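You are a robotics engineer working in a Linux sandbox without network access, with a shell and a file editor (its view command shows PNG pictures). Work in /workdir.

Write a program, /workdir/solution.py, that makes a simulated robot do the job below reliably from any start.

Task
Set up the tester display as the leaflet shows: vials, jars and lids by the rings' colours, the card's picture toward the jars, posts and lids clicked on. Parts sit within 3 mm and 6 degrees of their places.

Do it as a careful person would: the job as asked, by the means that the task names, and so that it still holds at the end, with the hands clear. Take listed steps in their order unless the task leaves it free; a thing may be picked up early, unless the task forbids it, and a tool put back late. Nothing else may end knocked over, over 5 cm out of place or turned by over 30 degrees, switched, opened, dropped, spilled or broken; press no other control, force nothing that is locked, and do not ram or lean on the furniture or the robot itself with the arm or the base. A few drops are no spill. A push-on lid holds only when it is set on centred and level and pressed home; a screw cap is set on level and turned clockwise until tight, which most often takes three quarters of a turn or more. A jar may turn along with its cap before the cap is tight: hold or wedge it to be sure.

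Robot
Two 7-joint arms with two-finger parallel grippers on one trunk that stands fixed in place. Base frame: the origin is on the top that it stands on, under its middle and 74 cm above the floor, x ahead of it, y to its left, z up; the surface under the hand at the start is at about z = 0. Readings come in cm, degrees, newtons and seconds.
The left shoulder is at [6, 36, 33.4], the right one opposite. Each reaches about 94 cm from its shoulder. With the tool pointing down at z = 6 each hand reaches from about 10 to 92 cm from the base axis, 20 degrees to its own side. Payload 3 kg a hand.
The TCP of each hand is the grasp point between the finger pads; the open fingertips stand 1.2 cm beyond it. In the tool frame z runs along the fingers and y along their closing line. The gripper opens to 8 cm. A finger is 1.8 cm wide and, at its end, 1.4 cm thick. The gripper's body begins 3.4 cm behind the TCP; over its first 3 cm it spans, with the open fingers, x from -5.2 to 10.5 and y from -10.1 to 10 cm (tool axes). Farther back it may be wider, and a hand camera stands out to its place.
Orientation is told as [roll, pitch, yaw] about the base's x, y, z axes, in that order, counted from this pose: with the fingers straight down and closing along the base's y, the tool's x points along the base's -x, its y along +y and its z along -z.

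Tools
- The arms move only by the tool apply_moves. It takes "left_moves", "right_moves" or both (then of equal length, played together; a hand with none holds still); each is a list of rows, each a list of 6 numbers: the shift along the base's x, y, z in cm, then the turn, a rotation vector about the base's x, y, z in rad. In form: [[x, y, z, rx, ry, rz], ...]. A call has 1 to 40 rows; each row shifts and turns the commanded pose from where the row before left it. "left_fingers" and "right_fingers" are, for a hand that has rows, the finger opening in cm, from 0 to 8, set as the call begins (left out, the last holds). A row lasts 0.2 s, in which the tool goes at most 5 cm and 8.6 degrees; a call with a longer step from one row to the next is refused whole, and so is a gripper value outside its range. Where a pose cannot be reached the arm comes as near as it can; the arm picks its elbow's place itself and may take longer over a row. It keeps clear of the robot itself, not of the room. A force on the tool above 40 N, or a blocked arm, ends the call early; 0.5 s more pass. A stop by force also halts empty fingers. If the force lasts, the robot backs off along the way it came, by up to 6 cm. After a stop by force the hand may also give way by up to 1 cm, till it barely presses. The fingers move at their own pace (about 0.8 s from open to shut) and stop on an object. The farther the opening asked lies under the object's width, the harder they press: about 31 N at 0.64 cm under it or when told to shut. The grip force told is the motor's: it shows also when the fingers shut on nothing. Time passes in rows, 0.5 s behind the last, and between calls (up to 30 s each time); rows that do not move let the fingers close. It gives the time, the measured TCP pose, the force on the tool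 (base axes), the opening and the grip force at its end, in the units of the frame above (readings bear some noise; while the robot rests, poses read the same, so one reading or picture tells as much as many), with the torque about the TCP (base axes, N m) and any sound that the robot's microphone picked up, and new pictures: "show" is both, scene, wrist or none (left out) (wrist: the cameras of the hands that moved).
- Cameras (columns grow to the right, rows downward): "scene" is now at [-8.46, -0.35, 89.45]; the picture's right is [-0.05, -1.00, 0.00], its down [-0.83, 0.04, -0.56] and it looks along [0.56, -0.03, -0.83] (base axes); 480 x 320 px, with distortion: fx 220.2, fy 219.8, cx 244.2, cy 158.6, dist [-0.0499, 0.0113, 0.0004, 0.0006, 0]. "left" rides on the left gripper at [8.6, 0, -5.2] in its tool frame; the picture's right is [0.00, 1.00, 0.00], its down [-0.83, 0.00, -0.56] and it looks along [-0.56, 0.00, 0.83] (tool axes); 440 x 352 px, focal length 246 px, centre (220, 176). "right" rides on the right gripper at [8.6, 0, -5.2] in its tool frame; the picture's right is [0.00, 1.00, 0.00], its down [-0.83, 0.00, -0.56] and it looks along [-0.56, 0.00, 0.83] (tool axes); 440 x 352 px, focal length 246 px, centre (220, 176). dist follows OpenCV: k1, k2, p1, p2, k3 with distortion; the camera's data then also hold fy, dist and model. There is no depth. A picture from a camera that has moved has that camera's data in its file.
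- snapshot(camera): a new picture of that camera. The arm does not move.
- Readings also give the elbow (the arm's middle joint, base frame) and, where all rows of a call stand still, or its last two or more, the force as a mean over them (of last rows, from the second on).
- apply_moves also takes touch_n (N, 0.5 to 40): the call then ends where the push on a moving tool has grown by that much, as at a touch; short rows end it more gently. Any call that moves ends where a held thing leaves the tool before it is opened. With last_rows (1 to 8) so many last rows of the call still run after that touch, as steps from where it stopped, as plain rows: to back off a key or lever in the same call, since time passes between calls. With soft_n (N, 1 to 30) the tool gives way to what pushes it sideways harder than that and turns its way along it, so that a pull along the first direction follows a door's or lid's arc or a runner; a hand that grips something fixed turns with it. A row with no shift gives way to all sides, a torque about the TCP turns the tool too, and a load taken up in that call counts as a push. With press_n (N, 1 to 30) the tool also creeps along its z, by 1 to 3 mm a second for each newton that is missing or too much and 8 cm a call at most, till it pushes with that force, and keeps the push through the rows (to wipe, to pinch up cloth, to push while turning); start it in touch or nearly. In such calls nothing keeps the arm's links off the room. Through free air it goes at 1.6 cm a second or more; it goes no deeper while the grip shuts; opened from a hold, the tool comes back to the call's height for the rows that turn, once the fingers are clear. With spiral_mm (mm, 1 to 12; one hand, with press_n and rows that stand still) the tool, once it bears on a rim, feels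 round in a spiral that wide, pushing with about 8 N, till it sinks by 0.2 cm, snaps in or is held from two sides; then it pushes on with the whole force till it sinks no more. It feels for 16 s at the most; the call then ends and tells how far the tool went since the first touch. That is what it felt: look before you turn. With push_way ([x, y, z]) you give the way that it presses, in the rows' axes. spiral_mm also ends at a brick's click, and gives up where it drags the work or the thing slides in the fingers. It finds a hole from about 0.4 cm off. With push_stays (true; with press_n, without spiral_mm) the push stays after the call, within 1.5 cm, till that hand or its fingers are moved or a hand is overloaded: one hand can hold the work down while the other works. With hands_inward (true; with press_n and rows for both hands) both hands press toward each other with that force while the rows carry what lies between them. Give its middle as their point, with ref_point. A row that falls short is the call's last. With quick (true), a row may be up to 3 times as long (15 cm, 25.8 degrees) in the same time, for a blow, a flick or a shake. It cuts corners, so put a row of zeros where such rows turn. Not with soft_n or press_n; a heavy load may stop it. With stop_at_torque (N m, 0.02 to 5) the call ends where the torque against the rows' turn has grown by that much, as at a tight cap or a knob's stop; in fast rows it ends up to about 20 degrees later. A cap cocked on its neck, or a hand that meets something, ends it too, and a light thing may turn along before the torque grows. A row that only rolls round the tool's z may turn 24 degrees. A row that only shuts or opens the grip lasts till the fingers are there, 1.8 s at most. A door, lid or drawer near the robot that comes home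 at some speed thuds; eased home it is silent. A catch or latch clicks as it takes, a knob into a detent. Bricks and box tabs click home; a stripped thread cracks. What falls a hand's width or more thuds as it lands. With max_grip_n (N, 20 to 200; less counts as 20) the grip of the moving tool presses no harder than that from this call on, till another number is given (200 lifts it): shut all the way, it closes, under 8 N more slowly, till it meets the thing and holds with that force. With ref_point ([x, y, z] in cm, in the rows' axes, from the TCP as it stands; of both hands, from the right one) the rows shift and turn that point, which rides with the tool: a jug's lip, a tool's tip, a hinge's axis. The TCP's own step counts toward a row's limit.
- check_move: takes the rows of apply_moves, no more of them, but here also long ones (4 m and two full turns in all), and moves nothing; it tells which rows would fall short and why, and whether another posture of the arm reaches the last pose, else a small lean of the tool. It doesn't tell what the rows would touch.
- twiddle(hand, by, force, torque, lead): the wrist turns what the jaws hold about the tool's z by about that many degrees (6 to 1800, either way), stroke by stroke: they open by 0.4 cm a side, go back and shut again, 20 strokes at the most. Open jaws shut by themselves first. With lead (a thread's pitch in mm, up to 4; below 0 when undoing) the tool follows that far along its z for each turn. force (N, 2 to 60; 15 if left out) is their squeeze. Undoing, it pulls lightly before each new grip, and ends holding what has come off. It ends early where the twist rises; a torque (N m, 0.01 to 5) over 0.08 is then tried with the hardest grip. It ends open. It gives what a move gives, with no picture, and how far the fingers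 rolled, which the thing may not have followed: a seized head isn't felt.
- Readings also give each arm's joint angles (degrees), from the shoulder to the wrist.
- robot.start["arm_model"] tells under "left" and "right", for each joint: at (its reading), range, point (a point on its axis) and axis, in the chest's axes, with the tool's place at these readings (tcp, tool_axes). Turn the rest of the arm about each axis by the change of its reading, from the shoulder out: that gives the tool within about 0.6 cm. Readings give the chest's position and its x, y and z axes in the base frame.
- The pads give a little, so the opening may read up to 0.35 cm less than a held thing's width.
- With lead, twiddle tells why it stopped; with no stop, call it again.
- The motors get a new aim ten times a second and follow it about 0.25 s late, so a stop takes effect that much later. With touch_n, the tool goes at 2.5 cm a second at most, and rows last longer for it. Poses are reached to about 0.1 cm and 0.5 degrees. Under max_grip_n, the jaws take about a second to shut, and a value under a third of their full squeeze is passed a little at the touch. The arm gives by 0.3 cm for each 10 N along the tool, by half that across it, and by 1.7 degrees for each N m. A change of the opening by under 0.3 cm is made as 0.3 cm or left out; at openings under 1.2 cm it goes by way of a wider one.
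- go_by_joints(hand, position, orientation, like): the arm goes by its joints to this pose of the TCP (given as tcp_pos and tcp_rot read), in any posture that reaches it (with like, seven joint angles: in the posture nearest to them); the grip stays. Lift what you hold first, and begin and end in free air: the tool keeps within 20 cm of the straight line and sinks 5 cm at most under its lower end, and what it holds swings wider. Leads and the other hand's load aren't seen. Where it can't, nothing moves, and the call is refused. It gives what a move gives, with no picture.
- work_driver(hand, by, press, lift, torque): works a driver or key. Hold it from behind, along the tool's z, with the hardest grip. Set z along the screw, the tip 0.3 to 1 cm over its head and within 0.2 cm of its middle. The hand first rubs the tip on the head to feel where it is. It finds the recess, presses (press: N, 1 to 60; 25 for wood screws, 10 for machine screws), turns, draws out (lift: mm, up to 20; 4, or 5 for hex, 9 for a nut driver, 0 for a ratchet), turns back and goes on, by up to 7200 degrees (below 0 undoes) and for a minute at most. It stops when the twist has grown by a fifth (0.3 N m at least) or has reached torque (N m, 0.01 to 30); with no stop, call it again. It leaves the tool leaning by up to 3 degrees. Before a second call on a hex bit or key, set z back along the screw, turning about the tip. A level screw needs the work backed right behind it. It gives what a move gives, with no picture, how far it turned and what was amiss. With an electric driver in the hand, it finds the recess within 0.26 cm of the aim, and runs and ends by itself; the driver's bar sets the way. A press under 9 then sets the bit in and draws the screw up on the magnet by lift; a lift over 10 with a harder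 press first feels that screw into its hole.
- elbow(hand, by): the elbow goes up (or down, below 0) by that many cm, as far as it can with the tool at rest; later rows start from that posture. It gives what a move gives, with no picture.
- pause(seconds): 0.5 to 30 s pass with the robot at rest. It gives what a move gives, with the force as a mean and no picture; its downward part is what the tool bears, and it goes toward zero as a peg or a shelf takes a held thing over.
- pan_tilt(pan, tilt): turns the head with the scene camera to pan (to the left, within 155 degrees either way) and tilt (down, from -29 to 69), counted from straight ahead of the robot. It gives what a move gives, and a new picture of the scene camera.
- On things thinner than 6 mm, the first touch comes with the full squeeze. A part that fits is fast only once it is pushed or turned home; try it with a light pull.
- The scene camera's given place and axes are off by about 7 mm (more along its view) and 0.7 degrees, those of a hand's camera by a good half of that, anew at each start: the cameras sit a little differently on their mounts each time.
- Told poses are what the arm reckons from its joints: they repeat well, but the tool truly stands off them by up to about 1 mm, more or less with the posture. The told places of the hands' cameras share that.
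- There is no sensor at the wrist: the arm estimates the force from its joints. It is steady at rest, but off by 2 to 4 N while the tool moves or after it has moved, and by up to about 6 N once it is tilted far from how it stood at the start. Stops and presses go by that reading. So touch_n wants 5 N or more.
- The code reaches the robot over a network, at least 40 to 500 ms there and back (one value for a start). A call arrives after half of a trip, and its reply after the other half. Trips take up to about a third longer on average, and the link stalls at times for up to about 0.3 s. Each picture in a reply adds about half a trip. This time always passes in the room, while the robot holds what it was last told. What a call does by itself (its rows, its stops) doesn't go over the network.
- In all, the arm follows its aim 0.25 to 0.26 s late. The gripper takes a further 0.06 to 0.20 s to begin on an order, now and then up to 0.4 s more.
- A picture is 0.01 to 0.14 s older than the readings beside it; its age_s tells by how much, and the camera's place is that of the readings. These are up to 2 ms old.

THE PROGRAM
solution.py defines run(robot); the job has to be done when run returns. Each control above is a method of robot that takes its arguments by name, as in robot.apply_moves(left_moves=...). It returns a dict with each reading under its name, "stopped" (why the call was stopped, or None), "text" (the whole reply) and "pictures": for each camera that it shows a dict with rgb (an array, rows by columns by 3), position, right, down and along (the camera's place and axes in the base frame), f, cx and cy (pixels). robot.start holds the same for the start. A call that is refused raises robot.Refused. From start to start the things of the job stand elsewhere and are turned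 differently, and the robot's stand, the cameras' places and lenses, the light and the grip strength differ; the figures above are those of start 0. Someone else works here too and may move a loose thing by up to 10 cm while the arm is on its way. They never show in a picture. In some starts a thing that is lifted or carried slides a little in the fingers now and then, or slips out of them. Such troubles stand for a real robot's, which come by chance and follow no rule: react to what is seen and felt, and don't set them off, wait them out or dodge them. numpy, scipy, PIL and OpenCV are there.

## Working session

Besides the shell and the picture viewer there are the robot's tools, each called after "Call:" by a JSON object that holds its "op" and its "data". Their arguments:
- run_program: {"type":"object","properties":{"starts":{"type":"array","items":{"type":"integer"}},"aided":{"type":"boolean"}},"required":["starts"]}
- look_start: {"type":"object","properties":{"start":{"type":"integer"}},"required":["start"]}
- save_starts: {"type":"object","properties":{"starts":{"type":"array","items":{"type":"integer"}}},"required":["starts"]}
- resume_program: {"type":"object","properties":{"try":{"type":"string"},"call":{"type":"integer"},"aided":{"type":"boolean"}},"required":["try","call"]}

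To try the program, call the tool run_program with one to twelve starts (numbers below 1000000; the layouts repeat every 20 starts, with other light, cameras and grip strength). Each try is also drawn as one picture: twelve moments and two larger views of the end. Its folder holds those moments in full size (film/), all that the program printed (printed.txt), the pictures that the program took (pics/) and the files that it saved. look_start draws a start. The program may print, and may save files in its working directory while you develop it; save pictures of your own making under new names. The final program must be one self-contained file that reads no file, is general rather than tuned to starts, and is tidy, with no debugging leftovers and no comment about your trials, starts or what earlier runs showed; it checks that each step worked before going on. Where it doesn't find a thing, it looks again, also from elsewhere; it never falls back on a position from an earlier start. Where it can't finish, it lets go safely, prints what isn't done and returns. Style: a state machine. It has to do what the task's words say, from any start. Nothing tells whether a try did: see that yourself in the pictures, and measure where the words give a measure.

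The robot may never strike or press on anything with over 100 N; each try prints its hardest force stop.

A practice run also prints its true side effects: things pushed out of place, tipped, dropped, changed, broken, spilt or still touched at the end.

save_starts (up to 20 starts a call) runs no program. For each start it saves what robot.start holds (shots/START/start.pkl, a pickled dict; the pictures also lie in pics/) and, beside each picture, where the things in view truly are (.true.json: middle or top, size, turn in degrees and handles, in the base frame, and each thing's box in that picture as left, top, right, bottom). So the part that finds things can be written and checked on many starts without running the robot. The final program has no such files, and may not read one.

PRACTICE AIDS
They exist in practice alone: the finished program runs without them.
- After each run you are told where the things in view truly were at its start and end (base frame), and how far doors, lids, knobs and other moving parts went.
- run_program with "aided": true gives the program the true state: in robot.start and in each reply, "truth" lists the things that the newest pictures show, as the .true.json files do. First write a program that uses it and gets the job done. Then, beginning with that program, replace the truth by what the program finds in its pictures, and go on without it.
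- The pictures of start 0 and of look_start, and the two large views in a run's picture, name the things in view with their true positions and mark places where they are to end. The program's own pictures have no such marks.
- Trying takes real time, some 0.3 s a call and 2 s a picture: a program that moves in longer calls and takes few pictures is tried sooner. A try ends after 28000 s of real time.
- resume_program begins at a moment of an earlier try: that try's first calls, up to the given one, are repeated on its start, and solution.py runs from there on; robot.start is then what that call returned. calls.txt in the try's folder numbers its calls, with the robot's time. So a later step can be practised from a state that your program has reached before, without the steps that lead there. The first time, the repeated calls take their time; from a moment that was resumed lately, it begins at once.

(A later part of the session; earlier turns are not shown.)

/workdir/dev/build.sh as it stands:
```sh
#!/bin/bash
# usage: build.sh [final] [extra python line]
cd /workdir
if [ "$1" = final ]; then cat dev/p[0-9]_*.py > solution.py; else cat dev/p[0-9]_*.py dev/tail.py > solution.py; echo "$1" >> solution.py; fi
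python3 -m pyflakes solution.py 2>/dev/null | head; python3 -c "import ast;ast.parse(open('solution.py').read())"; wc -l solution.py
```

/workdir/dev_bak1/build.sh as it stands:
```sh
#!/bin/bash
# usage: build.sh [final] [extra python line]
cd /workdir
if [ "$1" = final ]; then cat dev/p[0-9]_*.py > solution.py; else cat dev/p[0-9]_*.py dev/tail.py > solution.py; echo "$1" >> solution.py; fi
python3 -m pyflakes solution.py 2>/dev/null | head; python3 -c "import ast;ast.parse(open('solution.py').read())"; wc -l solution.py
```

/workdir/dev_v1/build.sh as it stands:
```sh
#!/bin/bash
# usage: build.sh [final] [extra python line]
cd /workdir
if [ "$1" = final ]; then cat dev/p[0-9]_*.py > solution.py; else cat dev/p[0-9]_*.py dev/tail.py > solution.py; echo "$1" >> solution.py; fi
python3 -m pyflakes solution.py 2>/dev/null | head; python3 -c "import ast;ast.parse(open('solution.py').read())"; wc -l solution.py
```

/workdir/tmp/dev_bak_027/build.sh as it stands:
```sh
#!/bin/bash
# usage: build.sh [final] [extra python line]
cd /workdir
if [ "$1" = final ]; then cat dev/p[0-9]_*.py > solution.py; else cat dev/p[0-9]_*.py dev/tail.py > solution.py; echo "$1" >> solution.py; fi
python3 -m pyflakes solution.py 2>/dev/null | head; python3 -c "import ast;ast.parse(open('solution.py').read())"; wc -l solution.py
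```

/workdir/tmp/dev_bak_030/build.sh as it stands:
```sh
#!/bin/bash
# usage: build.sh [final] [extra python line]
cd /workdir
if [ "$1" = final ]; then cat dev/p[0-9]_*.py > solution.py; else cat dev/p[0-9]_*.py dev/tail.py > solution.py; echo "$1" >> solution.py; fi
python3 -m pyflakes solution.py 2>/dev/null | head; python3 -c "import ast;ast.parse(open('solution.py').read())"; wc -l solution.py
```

```bash
cd /workdir/dev && ./build.sh "_STOP = lambda job, name: job.setbacks > 14" && tail -3 ../solution.py && ls ../runs | tail -5
```

```text
2207 solution.py
        _pickle.dump(_REC, open('rec.pkl', 'wb')); _pickle.dump(_ERR, open('err.pkl', 'wb')); _LOG.flush()
        print(f'calls {_CALL[0]} pics {_PIC[0]} sim {_SIMT[0]:.0f}s real {_time.time()-_T0:.0f}s')
_STOP = lambda job, name: job.setbacks > 14
030_start70
030_start71
030_start72
030_start73
031_start67
```

Call:
{"op": "run_program", "data": {"starts": [67,69,74,75,76,77,79,80,81,82,83,84]}}

```text
start 67: the program ran to its end; ended at 774 s after 442 calls; force stops 0; side effects: none; picture: runs/032_start67/film.png
truly, at the start (base frame, cm): display plinth middle [52.7, 0.0, 1.3], turned -167.0 degrees; display riser middle [42.6, -34.5, 2.6], turned -84.0 degrees; header card middle [36.2, -32.5, 4.8], turned 90.0 degrees; pink serum vial middle [53.8, -28.5, 3.8], turned 37.0 degrees; pink cream jar middle [68.5, 16.4, 1.6], turned 53.0 degrees; teal serum vial middle [67.5, -35.6, 3.2], turned 11.0 degrees; teal cream jar middle [59.0, 27.7, 2.2], turned 90.0 degrees; orange serum vial middle [58.5, -26.4, 3.8], turned -74.0 degrees; orange cream jar middle [52.0, 20.5, 2.2], turned 90.0 degrees; purple serum vial middle [54.5, -34.7, 3.8], turned -103.0 degrees; purple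 cream jar middle [50.0, 28.2, 2.2], turned 39.0 degrees; card post middle [41.0, 35.5, 4.6], turned 90.0 degrees; card post middle [52.0, 35.5, 4.6], turned 90.0 degrees; pink jar lid middle [38.0, 27.7, 1.3], turned 90.0 degrees; teal jar lid middle [38.0, 20.5, 1.3], turned 90.0 degrees; orange jar lid middle [43.7, 27.8, 1.3], turned -13.0 degrees
truly, at the end (base frame, cm): display plinth middle [52.7, 0.0, 1.3], turned -167.0 degrees; display riser middle [53.0, -1.3, 3.4], turned 13.0 degrees; header card middle [54.4, -6.8, 11.8], turned -167.0 degrees; pink serum vial middle [61.5, 0.7, 7.4], turned -8.0 degrees; pink cream jar middle [59.8, 7.4, 3.0], turned 38.0 degrees; teal serum vial middle [55.9, -0.6, 7.4], turned 41.0 degrees; teal cream jar middle [54.3, 6.1, 3.0], turned 60.0 degrees; orange serum vial middle [50.2, -1.9, 7.4], turned -74.0 degrees; orange cream jar middle [48.6, 4.7, 3.0], turned 76.0 degrees; purple serum vial middle [44.6, -3.3, 7.4], turned -71.0 degrees; purple cream jar middle [43.0, 3.4, 3.0], turned 10.0 degrees; card post middle [61.1, -5.3, 5.4], turned 13.0 degrees; card post middle [47.5, -8.5, 5.4], turned 13.0 degrees; pink jar lid middle [59.8, 7.4, 4.5], turned 76.0 degrees; teal jar lid middle [54.3, 6.1, 4.5], turned -142.0 degrees; orange jar lid middle [48.6, 4.7, 4.5], turned 76.0 degrees
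post: set
post: set
riser: set
card: set
purple vial: set
pink vial: set
orange vial: set
teal vial: set
purple jar: set
orange jar: set
pink jar: set
teal jar: set
purple lid: set
orange lid: set
pink lid: set
teal lid: set
The display is set up.
calls 442 pics 106 sim 774s real 1103s

start 69: the program ran to its end; ended at 890 s after 470 calls; force stops 0; side effects: none; picture: runs/032_start69/film.png
truly, at the start (base frame, cm): display plinth middle [51.3, 8.3, 1.3], turned 87.0 degrees; display riser middle [44.5, -22.5, 2.6], turned -71.0 degrees; header card middle [36.2, -22.5, 4.8], turned 90.0 degrees; pink serum vial middle [57.0, -19.3, 3.8], turned -134.0 degrees; pink cream jar middle [64.1, 26.1, 1.9], turned -37.0 degrees; teal serum vial middle [59.1, -39.0, 1.1], turned 3.0 degrees; teal cream jar middle [59.0, 37.7, 2.2], turned 90.0 degrees; orange serum vial middle [61.8, -14.9, 3.8], turned -94.0 degrees; orange cream jar middle [53.1, 26.9, 2.2], turned 50.0 degrees; purple serum vial middle [65.5, -26.2, 3.2], turned 147.0 degrees; purple cream jar middle [52.0, 37.7, 2.2], turned 90.0 degrees; card post middle [41.0, 45.5, 4.6], turned 90.0 degrees; card post middle [52.0, 45.5, 4.6], turned 90.0 degrees; pink jar lid middle [38.0, 37.7, 1.3], turned 90.0 degrees; teal jar lid middle [38.0, 30.5, 1.3], turned 90.0 degrees; orange jar lid middle [45.1, 35.6, 1.3], turned -13.0 degrees
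truly, at the end (base frame, cm): display plinth middle [51.2, 8.4, 1.3], turned 87.0 degrees; display riser middle [49.9, 8.4, 3.4], turned -93.0 degrees; header card middle [44.1, 8.7, 11.8], turned 87.0 degrees; pink serum vial middle [49.4, -0.3, 7.4], turned -59.0 degrees; pink cream jar middle [56.3, -0.5, 3.0], turned 4.0 degrees; teal serum vial middle [49.8, 5.5, 7.4], turned -100.0 degrees; teal cream jar middle [56.6, 5.1, 3.0], turned 60.0 degrees; orange serum vial middle [50.0, 11.3, 7.4], turned -63.0 degrees; orange cream jar middle [56.8, 10.9, 3.0], turned 35.0 degrees; purple serum vial middle [50.3, 17.1, 7.4], turned -169.0 degrees; purple cream jar middle [57.1, 16.7, 3.0], turned 54.0 degrees; card post middle [44.4, 15.7, 5.4], turned 87.0 degrees; card post middle [43.8, 1.7, 5.4], turned 87.0 degrees; pink jar lid middle [56.3, -0.5, 4.5], turned 61.0 degrees; teal jar lid middle [56.6, 5.1, 4.5], turned 56.0 degrees; orange jar lid middle [56.8, 10.9, 4.5], turned -24.0 degrees
post: set
post: set
riser: set
card: set
teal vial: set
purple vial: set
pink vial: set
orange vial: set
carry (purple jar): the left hand was stopped: stopped in row 2 (left hand): the held thing left the tool; the commanded pose is now the measured one
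purple jar: set
teal jar: set
orange jar: set
pink jar: set
orange lid: set
purple lid: set
pink lid: set
teal lid: set
The display is set up.
calls 470 pics 112 sim 890s real 1207s

start 74: the program ran to its end; ended at 605 s after 272 calls; force stops 0; side effects: none; picture: runs/032_start74/film.png
truly, at the start (base frame, cm): display plinth middle [52.1, -2.0, 1.3], turned 82.0 degrees; display riser middle [46.3, -31.9, 2.6], turned 91.0 degrees; header card middle [36.0, -32.0, 4.8], turned 91.0 degrees; pink serum vial middle [56.6, -30.1, 3.8], turned 68.0 degrees; pink cream jar middle [67.9, 20.3, 1.6], turned 155.0 degrees; teal serum vial middle [40.6, -38.0, 3.8], turned -48.0 degrees; teal cream jar middle [67.3, 28.1, 1.6], turned -132.0 degrees; orange serum vial middle [57.7, -23.4, 3.8], turned 91.0 degrees; orange cream jar middle [52.0, 20.5, 2.2], turned 90.0 degrees; purple serum vial middle [57.8, -34.6, 3.8], turned 91.0 degrees; purple cream jar middle [53.1, 27.3, 2.2], turned -28.0 degrees; card post middle [41.0, 35.5, 4.6], turned 90.0 degrees; card post middle [52.0, 35.5, 4.6], turned 90.0 degrees; pink jar lid middle [38.0, 27.7, 1.3], turned 90.0 degrees; teal jar lid middle [38.0, 20.5, 1.3], turned 90.0 degrees; orange jar lid middle [45.0, 27.7, 1.3], turned 90.0 degrees
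truly, at the end (base frame, cm): display plinth middle [52.1, -2.0, 1.3], turned 82.0 degrees; display riser middle [50.8, -1.7, 3.4], turned -98.0 degrees; header card middle [37.5, -31.8, 2.3], turned 66.0 degrees; pink serum vial middle [56.6, -30.1, 3.8], turned 68.0 degrees; pink cream jar middle [67.9, 20.3, 1.6], turned 155.0 degrees; teal serum vial middle [44.0, -40.5, 1.7], turned -130.0 degrees; teal cream jar middle [67.3, 28.1, 1.6], turned -132.0 degrees; orange serum vial middle [57.7, -23.4, 3.8], turned 91.0 degrees; orange cream jar middle [52.0, 20.5, 2.2], turned 90.0 degrees; purple serum vial middle [57.8, -34.6, 3.8], turned 91.0 degrees; purple cream jar middle [53.1, 27.3, 2.2], turned -28.0 degrees; card post middle [46.1, 5.9, 5.4], turned 82.0 degrees; card post middle [44.1, -7.9, 5.4], turned 82.0 degrees; pink jar lid middle [38.0, 27.7, 1.3], turned 90.0 degrees; teal jar lid middle [38.0, 20.5, 1.3], turned 90.0 degrees; orange jar lid middle [45.0, 27.7, 1.3], turned 90.0 degrees
post: set
post: set
riser: set
carry (card): the left hand was stopped: stopped in row 4 (left hand): the held thing left the tool; the commanded pose is now the measured one
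size_up (card): it is not where it was
size_up (card): it is not where it was
size_up (card): it is not where it was
size_up (card): it is not where it was
size_up (card): it is not where it was
Not done: card, pink vial, teal vial, orange vial, purple vial, pink jar, teal jar, orange jar, purple jar, pink lid, teal lid, orange lid, purple lid
calls 272 pics 61 sim 605s real 719s

start 75: the program ran to its end; ended at 887 s after 458 calls; force stops 0; side effects: none; picture: runs/032_start75/film.png
truly, at the start (base frame, cm): display plinth middle [53.3, 8.8, 1.3], turned 157.0 degrees; display riser middle [65.4, -24.8, 2.4], turned 98.0 degrees; header card middle [36.8, -20.6, 4.8], turned 89.0 degrees; pink serum vial middle [58.6, -18.3, 3.8], turned 89.0 degrees; pink cream jar middle [67.8, 38.7, 1.6], turned 130.0 degrees; teal serum vial middle [55.4, -30.4, 3.8], turned 141.0 degrees; teal cream jar middle [59.0, 37.7, 2.2], turned 90.0 degrees; orange serum vial middle [58.8, -12.7, 3.8], turned 89.0 degrees; orange cream jar middle [56.3, 29.3, 2.2], turned -2.0 degrees; purple serum vial middle [58.5, -23.9, 3.8], turned 89.0 degrees; purple cream jar middle [52.0, 37.7, 2.2], turned 90.0 degrees; card post middle [41.0, 45.5, 4.6], turned 90.0 degrees; card post middle [52.0, 45.5, 4.6], turned 90.0 degrees; pink jar lid middle [38.0, 37.7, 1.3], turned 90.0 degrees; teal jar lid middle [38.0, 30.5, 1.3], turned 90.0 degrees; orange jar lid middle [45.0, 37.7, 1.3], turned 90.0 degrees
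truly, at the end (base frame, cm): display plinth middle [53.1, 8.8, 1.3], turned 157.0 degrees; display riser middle [52.7, 7.5, 3.4], turned 157.0 degrees; header card middle [50.3, 2.3, 11.8], turned 157.0 degrees; pink serum vial middle [60.7, 4.2, 7.4], turned 177.0 degrees; pink cream jar middle [63.2, 10.5, 3.0], turned 100.0 degrees; teal serum vial middle [55.4, 6.4, 7.4], turned -174.0 degrees; teal cream jar middle [57.9, 12.7, 3.0], turned 75.0 degrees; orange serum vial middle [50.0, 8.6, 7.4], turned -177.0 degrees; orange cream jar middle [52.5, 15.0, 3.0], turned -10.0 degrees; purple serum vial middle [44.7, 10.9, 7.4], turned 85.0 degrees; purple cream jar middle [47.2, 17.1, 3.0], turned 60.0 degrees; card post middle [43.9, 4.9, 5.4], turned 158.0 degrees; card post middle [56.9, -0.5, 5.4], turned -22.0 degrees; pink jar lid middle [63.2, 10.5, 4.5], turned 74.0 degrees; teal jar lid middle [57.9, 12.7, 4.5], turned 75.0 degrees; orange jar lid middle [52.5, 15.0, 4.5], turned 104.0 degrees
post: set
post: set
riser: set
card: set
pink vial: set
purple vial: set
orange vial: set
teal vial: set
orange jar: set
teal jar: set
purple jar: set
pink jar: set
orange lid: set
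teal lid: set
purple lid: set
pink lid: set
The display is set up.
calls 458 pics 109 sim 887s real 1230s

start 76: the program ran to its end; ended at 938 s after 458 calls; force stops 0; side effects: none; picture: runs/032_start76/film.png
truly, at the start (base frame, cm): display plinth middle [51.3, -2.7, 1.3], turned 171.0 degrees; display riser middle [66.5, -33.7, 2.3], turned 97.0 degrees; header card middle [36.2, -32.5, 4.8], turned 90.0 degrees; pink serum vial middle [56.3, -31.5, 3.8], turned 82.0 degrees; pink cream jar middle [67.5, 23.9, 1.6], turned 57.0 degrees; teal serum vial middle [48.5, -36.9, 3.8], turned 176.0 degrees; teal cream jar middle [59.0, 25.9, 2.2], turned 91.0 degrees; orange serum vial middle [55.0, -27.1, 3.8], turned 113.0 degrees; orange cream jar middle [52.1, 18.6, 2.2], turned 91.0 degrees; purple serum vial middle [58.0, -35.3, 3.8], turned 90.0 degrees; purple cream jar middle [52.0, 25.8, 2.2], turned 91.0 degrees; card post middle [40.9, 33.4, 4.6], turned 91.0 degrees; card post middle [51.9, 33.6, 4.6], turned 91.0 degrees; pink jar lid middle [38.0, 25.6, 1.3], turned 91.0 degrees; teal jar lid middle [38.1, 18.4, 1.3], turned 91.0 degrees; orange jar lid middle [45.0, 25.7, 1.3], turned 91.0 degrees
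truly, at the end (base frame, cm): display plinth middle [51.3, -2.7, 1.3], turned 171.0 degrees; display riser middle [51.1, -4.1, 3.4], turned 171.0 degrees; header card middle [50.1, -9.8, 11.8], turned 171.0 degrees; pink serum vial middle [59.7, -5.5, 7.4], turned 172.0 degrees; pink cream jar middle [60.7, 1.2, 3.0], turned 41.0 degrees; teal serum vial middle [53.9, -4.5, 7.4], turned -154.0 degrees; teal cream jar middle [54.9, 2.2, 3.0], turned 65.0 degrees; orange serum vial middle [48.2, -3.6, 7.4], turned 113.0 degrees; orange cream jar middle [49.4, 3.1, 3.0], turned 76.0 degrees; purple serum vial middle [42.5, -2.7, 7.4], turned 160.0 degrees; purple cream jar middle [43.5, 4.1, 3.0], turned 46.0 degrees; card post middle [43.2, -8.6, 5.4], turned 171.0 degrees; card post middle [57.0, -10.9, 5.4], turned 171.0 degrees; pink jar lid middle [60.7, 1.2, 4.5], turned 76.0 degrees; teal jar lid middle [54.9, 2.2, 4.5], turned 121.0 degrees; orange jar lid middle [49.4, 3.1, 4.5], turned 135.0 degrees
post: set
post: set
riser: set
card: set
orange vial: set
pink vial: set
purple vial: set
teal vial: set
purple jar: set
grasp (teal jar): the left hand was stopped: stopped in row 4 (left hand): the held thing left the tool; the commanded pose is now the measured one
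teal jar: set
orange jar: set
pink jar: set
purple lid: set
orange lid: set
pink lid: set
teal lid: set
The display is set up.
calls 458 pics 109 sim 938s real 1290s

start 77: the program ran to its end; ended at 813 s after 442 calls; force stops 0; side effects: none; picture: runs/032_start77/film.png
truly, at the start (base frame, cm): display plinth middle [55.1, 8.3, 1.3], turned -8.0 degrees; display riser middle [46.5, -17.8, 2.6], turned 124.0 degrees; header card middle [36.2, -27.5, 4.8], turned 90.0 degrees; pink serum vial middle [57.3, -25.5, 3.8], turned -42.0 degrees; pink cream jar middle [67.9, 23.7, 1.6], turned -110.0 degrees; teal serum vial middle [61.9, -43.3, 1.1], turned 3.0 degrees; teal cream jar middle [67.8, 31.1, 1.6], turned 21.0 degrees; orange serum vial middle [66.5, -19.5, 3.2], turned 60.0 degrees; orange cream jar middle [51.8, 25.7, 2.2], turned 91.0 degrees; purple serum vial middle [61.7, -29.2, 3.8], turned -72.0 degrees; purple cream jar middle [51.7, 32.9, 2.2], turned 91.0 degrees; card post middle [40.6, 40.6, 4.6], turned 91.0 degrees; card post middle [51.6, 40.7, 4.6], turned 91.0 degrees; pink jar lid middle [37.7, 32.7, 1.3], turned 91.0 degrees; teal jar lid middle [37.0, 26.5, 1.3], turned 124.0 degrees; orange jar lid middle [44.5, 33.9, 1.3], turned -70.0 degrees
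truly, at the end (base frame, cm): display plinth middle [55.1, 8.2, 1.3], turned -8.0 degrees; display riser middle [55.3, 9.6, 3.4], turned 171.0 degrees; header card middle [56.1, 15.2, 11.8], turned -8.0 degrees; pink serum vial middle [46.7, 10.9, 7.4], turned 3.0 degrees; pink cream jar middle [45.7, 4.0, 3.0], turned -20.0 degrees; teal serum vial middle [52.4, 10.0, 7.4], turned 126.0 degrees; teal cream jar middle [51.4, 3.3, 3.0], turned 6.0 degrees; orange serum vial middle [58.2, 9.1, 7.4], turned 89.0 degrees; orange cream jar middle [57.1, 2.4, 3.0], turned -149.0 degrees; purple serum vial middle [63.9, 8.2, 7.4], turned -72.0 degrees; purple cream jar middle [62.9, 1.6, 3.0], turned 91.0 degrees; card post middle [49.1, 16.3, 5.4], turned 172.0 degrees; card post middle [63.0, 14.3, 5.4], turned 172.0 degrees; pink jar lid middle [45.7, 4.0, 4.5], turned 2.0 degrees; teal jar lid middle [51.4, 3.3, 4.5], turned 109.0 degrees; orange jar lid middle [57.1, 2.4, 4.5], turned -38.0 degrees
post: set
post: set
riser: set
card: set
teal vial: set
purple vial: set
pink vial: set
orange vial: set
purple jar: set
teal jar: set
pink jar: set
orange jar: set
teal lid: set
pink lid: set
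orange lid: set
purple lid: set
The display is set up.
calls 442 pics 106 sim 813s real 1151s

start 79: the program ran to its end; ended at 816 s after 453 calls; force stops 0; side effects: none; picture: runs/032_start79/film.png
truly, at the start (base frame, cm): display plinth middle [53.3, -7.2, 1.3], turned 154.0 degrees; display riser middle [47.1, -33.7, 2.6], turned 104.0 degrees; header card middle [36.2, -37.5, 4.8], turned 90.0 degrees; pink serum vial middle [61.1, -34.6, 3.8], turned -166.0 degrees; pink cream jar middle [68.8, 17.3, 1.6], turned 66.0 degrees; teal serum vial middle [66.8, -50.2, 1.1], turned -95.0 degrees; teal cream jar middle [61.1, 22.9, 2.2], turned -18.0 degrees; orange serum vial middle [62.4, -30.1, 3.8], turned -5.0 degrees; orange cream jar middle [52.0, 15.5, 2.2], turned 90.0 degrees; purple serum vial middle [60.1, -42.0, 3.8], turned 133.0 degrees; purple cream jar middle [52.0, 22.7, 2.2], turned 90.0 degrees; card post middle [41.0, 30.5, 4.6], turned 90.0 degrees; card post middle [52.0, 30.5, 4.6], turned 90.0 degrees; pink jar lid middle [38.0, 22.7, 1.3], turned 90.0 degrees; teal jar lid middle [38.0, 15.5, 1.3], turned 90.0 degrees; orange jar lid middle [45.0, 22.7, 1.3], turned 90.0 degrees
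truly, at the end (base frame, cm): display plinth middle [53.3, -7.3, 1.3], turned 155.0 degrees; display riser middle [52.6, -8.5, 3.4], turned -25.0 degrees; header card middle [50.3, -13.8, 11.8], turned 155.0 degrees; pink serum vial middle [60.6, -12.1, 7.4], turned -76.0 degrees; pink cream jar middle [63.4, -5.9, 3.0], turned 52.0 degrees; teal serum vial middle [55.3, -9.7, 7.4], turned -158.0 degrees; teal cream jar middle [58.3, -3.6, 3.0], turned -47.0 degrees; orange serum vial middle [50.1, -7.3, 7.4], turned 55.0 degrees; orange cream jar middle [52.9, -1.1, 3.0], turned 101.0 degrees; purple serum vial middle [44.7, -4.9, 7.4], turned -168.0 degrees; purple cream jar middle [47.6, 1.3, 3.0], turned 59.0 degrees; card post middle [43.9, -10.8, 5.4], turned 155.0 degrees; card post middle [56.6, -16.7, 5.4], turned -25.0 degrees; pink jar lid middle [63.4, -5.9, 4.5], turned 60.0 degrees; teal jar lid middle [58.3, -3.6, 4.5], turned 105.0 degrees; orange jar lid middle [52.9, -1.1, 4.5], turned 73.0 degrees
post: set
post: set
riser: set
card: set
teal vial: set
pink vial: set
purple vial: set
orange vial: set
orange jar: set
purple jar: set
teal jar: set
pink jar: set
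purple lid: set
orange lid: set
pink lid: set
teal lid: set
The display is set up.
calls 453 pics 107 sim 816s real 1163s

start 80: the program ran to its end; ended at 903 s after 473 calls; force stops 0; side effects: none; picture: runs/032_start80/film.png
truly, at the start (base frame, cm): display plinth middle [55.2, -2.2, 1.3], turned -70.0 degrees; display riser middle [48.0, -27.7, 2.6], turned 134.0 degrees; header card middle [36.2, -32.5, 4.8], turned 90.0 degrees; pink serum vial middle [67.5, -27.8, 3.2], turned 174.0 degrees; pink cream jar middle [68.4, 22.5, 1.6], turned -172.0 degrees; teal serum vial middle [58.1, -44.6, 3.8], turned -179.0 degrees; teal cream jar middle [61.7, 28.4, 2.2], turned -111.0 degrees; orange serum vial middle [67.3, -22.3, 1.1], turned 96.0 degrees; orange cream jar middle [52.0, 20.5, 2.2], turned 90.0 degrees; purple serum vial middle [66.9, -34.3, 3.2], turned -44.0 degrees; purple cream jar middle [52.0, 27.7, 2.2], turned 90.0 degrees; card post middle [41.0, 35.5, 4.6], turned 90.0 degrees; card post middle [52.0, 35.5, 4.6], turned 90.0 degrees; pink jar lid middle [38.0, 27.7, 1.3], turned 90.0 degrees; teal jar lid middle [38.0, 20.5, 1.3], turned 90.0 degrees; orange jar lid middle [45.0, 27.7, 1.3], turned 90.0 degrees
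truly, at the end (base frame, cm): display plinth middle [55.1, -2.2, 1.3], turned -70.0 degrees; display riser middle [56.4, -1.8, 3.4], turned 110.0 degrees; header card middle [61.8, 0.2, 11.8], turned -70.0 degrees; pink serum vial middle [53.4, 6.4, 7.4], turned -156.0 degrees; pink cream jar middle [47.1, 4.0, 3.0], turned 165.0 degrees; teal serum vial middle [55.4, 0.9, 7.4], turned -134.0 degrees; teal cream jar middle [49.0, -1.3, 3.0], turned -144.0 degrees; orange serum vial middle [57.4, -4.5, 7.4], turned 78.0 degrees; orange cream jar middle [51.0, -6.8, 3.0], turned 89.0 degrees; purple serum vial middle [59.4, -10.0, 7.4], turned -16.0 degrees; purple cream jar middle [52.9, -12.2, 3.0], turned 60.0 degrees; card post middle [64.2, -6.4, 5.4], turned 110.0 degrees; card post middle [59.4, 6.8, 5.4], turned 110.0 degrees; pink jar lid middle [47.1, 4.0, 4.5], turned 74.0 degrees; teal jar lid middle [49.0, -1.3, 4.5], turned 72.0 degrees; orange jar lid middle [51.0, -6.8, 4.5], turned 30.0 degrees
post: set
post: set
riser: set
card: set
teal vial: set
purple vial: set
pink vial: set
orange vial: set
purple jar: set
pink jar: set
teal jar: set
orange jar: set
purple lid: set
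pink lid: set
teal lid: set
orange lid: set
purple vial: set
The display is set up.
calls 473 pics 112 sim 903s real 1391s

start 81: the program ran to its end; ended at 931 s after 471 calls; force stops 0; side effects: none; picture: runs/032_start81/film.png
truly, at the start (base frame, cm): display plinth middle [53.6, -4.3, 1.3], turned 157.0 degrees; display riser middle [47.6, -29.9, 2.6], turned 122.0 degrees; header card middle [36.2, -32.5, 4.8], turned 90.0 degrees; pink serum vial middle [58.0, -29.7, 3.8], turned 90.0 degrees; pink cream jar middle [59.0, 20.5, 2.2], turned 90.0 degrees; teal serum vial middle [66.0, -40.9, 3.2], turned -92.0 degrees; teal cream jar middle [67.0, 18.6, 1.6], turned 165.0 degrees; orange serum vial middle [66.5, -23.7, 3.2], turned 60.0 degrees; orange cream jar middle [52.0, 20.5, 2.2], turned 90.0 degrees; purple serum vial middle [67.0, -35.9, 3.2], turned 108.0 degrees; purple cream jar middle [52.0, 27.7, 2.2], turned 90.0 degrees; card post middle [41.0, 35.5, 4.6], turned 90.0 degrees; card post middle [52.0, 35.5, 4.6], turned 90.0 degrees; pink jar lid middle [38.0, 27.7, 1.3], turned 90.0 degrees; teal jar lid middle [38.0, 20.5, 1.3], turned 90.0 degrees; orange jar lid middle [44.0, 25.9, 1.3], turned -104.0 degrees
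truly, at the end (base frame, cm): display plinth middle [53.4, -4.2, 1.3], turned 157.0 degrees; display riser middle [52.9, -5.5, 3.4], turned 157.0 degrees; header card middle [50.7, -10.9, 11.8], turned 157.0 degrees; pink serum vial middle [60.9, -8.8, 7.4], turned 106.0 degrees; pink cream jar middle [63.5, -2.6, 3.0], turned 75.0 degrees; teal serum vial middle [55.6, -6.5, 7.4], turned -47.0 degrees; teal cream jar middle [58.2, -0.3, 3.0], turned 150.0 degrees; orange serum vial middle [50.2, -4.4, 7.4], turned 105.0 degrees; orange cream jar middle [53.0, 1.9, 3.0], turned 75.0 degrees; purple serum vial middle [44.9, -2.0, 7.4], turned -117.0 degrees; purple cream jar middle [47.7, 4.3, 3.0], turned 60.0 degrees; card post middle [57.1, -13.5, 5.4], turned 157.0 degrees; card post middle [44.2, -7.9, 5.4], turned 157.0 degrees; pink jar lid middle [63.5, -2.6, 4.5], turned 60.0 degrees; teal jar lid middle [58.2, -0.3, 4.5], turned 75.0 degrees; orange jar lid middle [53.0, 1.9, 4.5], turned -89.0 degrees
post: set
post: set
riser: set
card: set
pink vial: set
purple vial: set
orange vial: set
teal vial: set
purple jar: set
orange jar: set
pink jar: set
teal jar: set
purple lid: set
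teal lid: set
orange lid: set
pink lid: set
The display is set up.
calls 471 pics 112 sim 931s real 1274s

start 82: the program ran to its end; ended at 850 s after 460 calls; force stops 0; side effects: none; picture: runs/032_start82/film.png
truly, at the start (base frame, cm): display plinth middle [51.3, 3.3, 1.3], turned -107.0 degrees; display riser middle [46.5, -27.5, 2.6], turned 90.0 degrees; header card middle [36.2, -27.5, 4.8], turned 90.0 degrees; pink serum vial middle [59.1, -27.3, 3.8], turned 7.0 degrees; pink cream jar middle [67.6, 32.8, 1.6], turned 168.0 degrees; teal serum vial middle [66.7, -33.4, 1.1], turned -91.0 degrees; teal cream jar middle [59.0, 32.7, 2.2], turned 90.0 degrees; orange serum vial middle [67.6, -17.1, 3.2], turned 137.0 degrees; orange cream jar middle [52.0, 25.5, 2.2], turned 90.0 degrees; purple serum vial middle [65.4, -26.3, 3.2], turned 68.0 degrees; purple cream jar middle [52.0, 32.7, 2.2], turned 90.0 degrees; card post middle [41.0, 40.5, 4.6], turned 90.0 degrees; card post middle [52.0, 40.5, 4.6], turned 90.0 degrees; pink jar lid middle [38.0, 32.7, 1.3], turned 90.0 degrees; teal jar lid middle [38.0, 25.5, 1.3], turned 90.0 degrees; orange jar lid middle [45.0, 32.7, 1.3], turned 90.0 degrees
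truly, at the end (base frame, cm): display plinth middle [51.3, 3.3, 1.3], turned -107.0 degrees; display riser middle [52.6, 2.9, 3.4], turned -107.0 degrees; header card middle [58.1, 1.2, 11.8], turned -107.0 degrees; pink serum vial middle [55.2, 11.3, 7.4], turned 37.0 degrees; pink cream jar middle [48.6, 13.3, 3.0], turned 138.0 degrees; teal serum vial middle [53.5, 5.6, 7.4], turned -164.0 degrees; teal cream jar middle [46.9, 7.7, 3.0], turned 60.0 degrees; orange serum vial middle [51.8, 0.2, 7.4], turned 152.0 degrees; orange cream jar middle [45.2, 2.1, 3.0], turned 76.0 degrees; purple serum vial middle [50.1, -5.4, 7.4], turned 98.0 degrees; purple cream jar middle [43.6, -3.5, 3.0], turned 45.0 degrees; card post middle [56.1, -5.5, 5.4], turned 73.0 degrees; card post middle [60.1, 8.0, 5.4], turned 73.0 degrees; pink jar lid middle [48.6, 13.3, 4.5], turned 75.0 degrees; teal jar lid middle [46.9, 7.7, 4.5], turned 30.0 degrees; orange jar lid middle [45.2, 2.1, 4.5], turned 168.0 degrees
post: set
post: set
riser: set
card: set
teal vial: set
pink vial: set
purple vial: set
orange vial: set
purple jar: set
orange jar: set
teal jar: set
pink jar: set
purple lid: set
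pink lid: set
teal lid: set
orange lid: set
The display is set up.
calls 460 pics 112 sim 850s real 1178s

start 83: the program ran to its end; ended at 952 s after 446 calls; force stops 0; side effects: none; picture: runs/032_start83/film.png
truly, at the start (base frame, cm): display plinth middle [54.0, -6.2, 1.3], turned 177.0 degrees; display riser middle [49.1, -42.3, 2.6], turned 21.0 degrees; header card middle [35.8, -35.1, 4.8], turned 89.0 degrees; pink serum vial middle [65.7, -33.0, 3.2], turned 168.0 degrees; pink cream jar middle [58.8, 13.0, 2.2], turned 125.0 degrees; teal serum vial middle [67.4, -48.5, 3.2], turned 118.0 degrees; teal cream jar middle [67.2, 25.3, 1.6], turned -176.0 degrees; orange serum vial middle [54.2, -29.6, 3.8], turned 10.0 degrees; orange cream jar middle [51.4, 13.3, 2.2], turned -147.0 degrees; purple serum vial middle [66.1, -42.4, 3.2], turned -77.0 degrees; purple cream jar middle [52.0, 22.7, 2.2], turned 90.0 degrees; card post middle [41.0, 30.5, 4.6], turned 90.0 degrees; card post middle [52.0, 30.5, 4.6], turned 90.0 degrees; pink jar lid middle [38.0, 22.7, 1.3], turned 90.0 degrees; teal jar lid middle [38.0, 15.5, 1.3], turned 90.0 degrees; orange jar lid middle [45.0, 22.7, 1.3], turned 90.0 degrees
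truly, at the end (base frame, cm): display plinth middle [54.1, -6.3, 1.3], turned 177.0 degrees; display riser middle [54.0, -7.6, 3.4], turned 177.0 degrees; header card middle [53.7, -13.4, 11.8], turned 177.0 degrees; pink serum vial middle [62.7, -8.0, 7.4], turned -147.0 degrees; pink cream jar middle [63.1, -1.2, 3.0], turned 110.0 degrees; teal serum vial middle [56.9, -7.7, 7.4], turned 163.0 degrees; teal cream jar middle [57.3, -1.0, 3.0], turned 154.0 degrees; orange serum vial middle [51.1, -7.4, 7.4], turned -5.0 degrees; orange cream jar middle [51.5, -0.6, 3.0], turned -150.0 degrees; purple serum vial middle [45.3, -7.2, 7.4], turned -62.0 degrees; purple cream jar middle [45.7, -0.4, 3.0], turned 60.0 degrees; card post middle [46.7, -13.0, 5.4], turned 177.0 degrees; card post middle [60.7, -13.7, 5.4], turned 177.0 degrees; pink jar lid middle [63.1, -1.2, 4.5], turned 60.0 degrees; teal jar lid middle [57.3, -1.0, 4.5], turned 120.0 degrees; orange jar lid middle [51.5, -0.6, 4.5], turned 75.0 degrees
post: set
post: set
riser: set
card: set
orange vial: set
purple vial: set
pink vial: set
teal vial: set
orange jar: set
pink jar: set
purple jar: set
teal jar: set
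purple lid: set
orange lid: set
pink lid: set
teal lid: set
The display is set up.
calls 446 pics 106 sim 952s real 1299s

start 84: the program ran to its end; ended at 775 s after 431 calls; force stops 0; side effects: none; picture: runs/032_start84/film.png
truly, at the start (base frame, cm): display plinth middle [54.3, -6.2, 1.3], turned 170.0 degrees; display riser middle [48.9, -32.8, 2.6], turned -99.0 degrees; header card middle [35.8, -38.0, 4.8], turned 92.0 degrees; pink serum vial middle [67.3, -27.6, 3.2], turned 4.0 degrees; pink cream jar middle [67.6, 11.1, 1.6], turned -6.0 degrees; teal serum vial middle [54.3, -48.0, 3.8], turned 68.0 degrees; teal cream jar middle [64.5, 21.8, 1.9], turned -22.0 degrees; orange serum vial middle [58.3, -28.5, 3.8], turned -167.0 degrees; orange cream jar middle [52.0, 15.5, 2.2], turned 90.0 degrees; purple serum vial middle [66.6, -43.5, 1.1], turned -90.0 degrees; purple cream jar middle [52.0, 22.7, 2.2], turned 90.0 degrees; card post middle [41.0, 30.5, 4.6], turned 90.0 degrees; card post middle [52.0, 30.5, 4.6], turned 90.0 degrees; pink jar lid middle [38.0, 22.7, 1.3], turned 90.0 degrees; teal jar lid middle [38.8, 14.6, 1.3], turned 178.0 degrees; orange jar lid middle [45.0, 22.7, 1.3], turned 90.0 degrees
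truly, at the end (base frame, cm): display plinth middle [54.3, -6.2, 1.3], turned 170.0 degrees; display riser middle [54.1, -7.6, 3.4], turned -10.0 degrees; header card middle [52.8, -13.2, 11.8], turned 170.0 degrees; pink serum vial middle [62.7, -9.0, 7.4], turned 34.0 degrees; pink cream jar middle [63.8, -2.3, 3.0], turned -35.0 degrees; teal serum vial middle [56.9, -8.0, 7.4], turned 113.0 degrees; teal cream jar middle [58.1, -1.3, 3.0], turned -97.0 degrees; orange serum vial middle [51.3, -7.0, 7.4], turned 148.0 degrees; orange cream jar middle [52.5, -0.3, 3.0], turned 75.0 degrees; purple serum vial middle [45.5, -6.0, 7.4], turned -79.0 degrees; purple cream jar middle [46.7, 0.7, 3.0], turned 58.0 degrees; card post middle [46.2, -12.0, 5.4], turned 170.0 degrees; card post middle [60.0, -14.4, 5.4], turned -9.0 degrees; pink jar lid middle [63.8, -2.3, 4.5], turned 62.0 degrees; teal jar lid middle [58.1, -1.3, 4.5], turned -152.0 degrees; orange jar lid middle [52.5, -0.3, 4.5], turned 76.0 degrees
post: set
post: set
riser: set
card: set
purple vial: set
pink vial: set
orange vial: set
teal vial: set
purple jar: set
pink jar: set
teal jar: set
orange jar: set
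purple lid: set
teal lid: set
pink lid: set
orange lid: set
The display is set up.
calls 431 pics 102 sim 775s real 1101s
```

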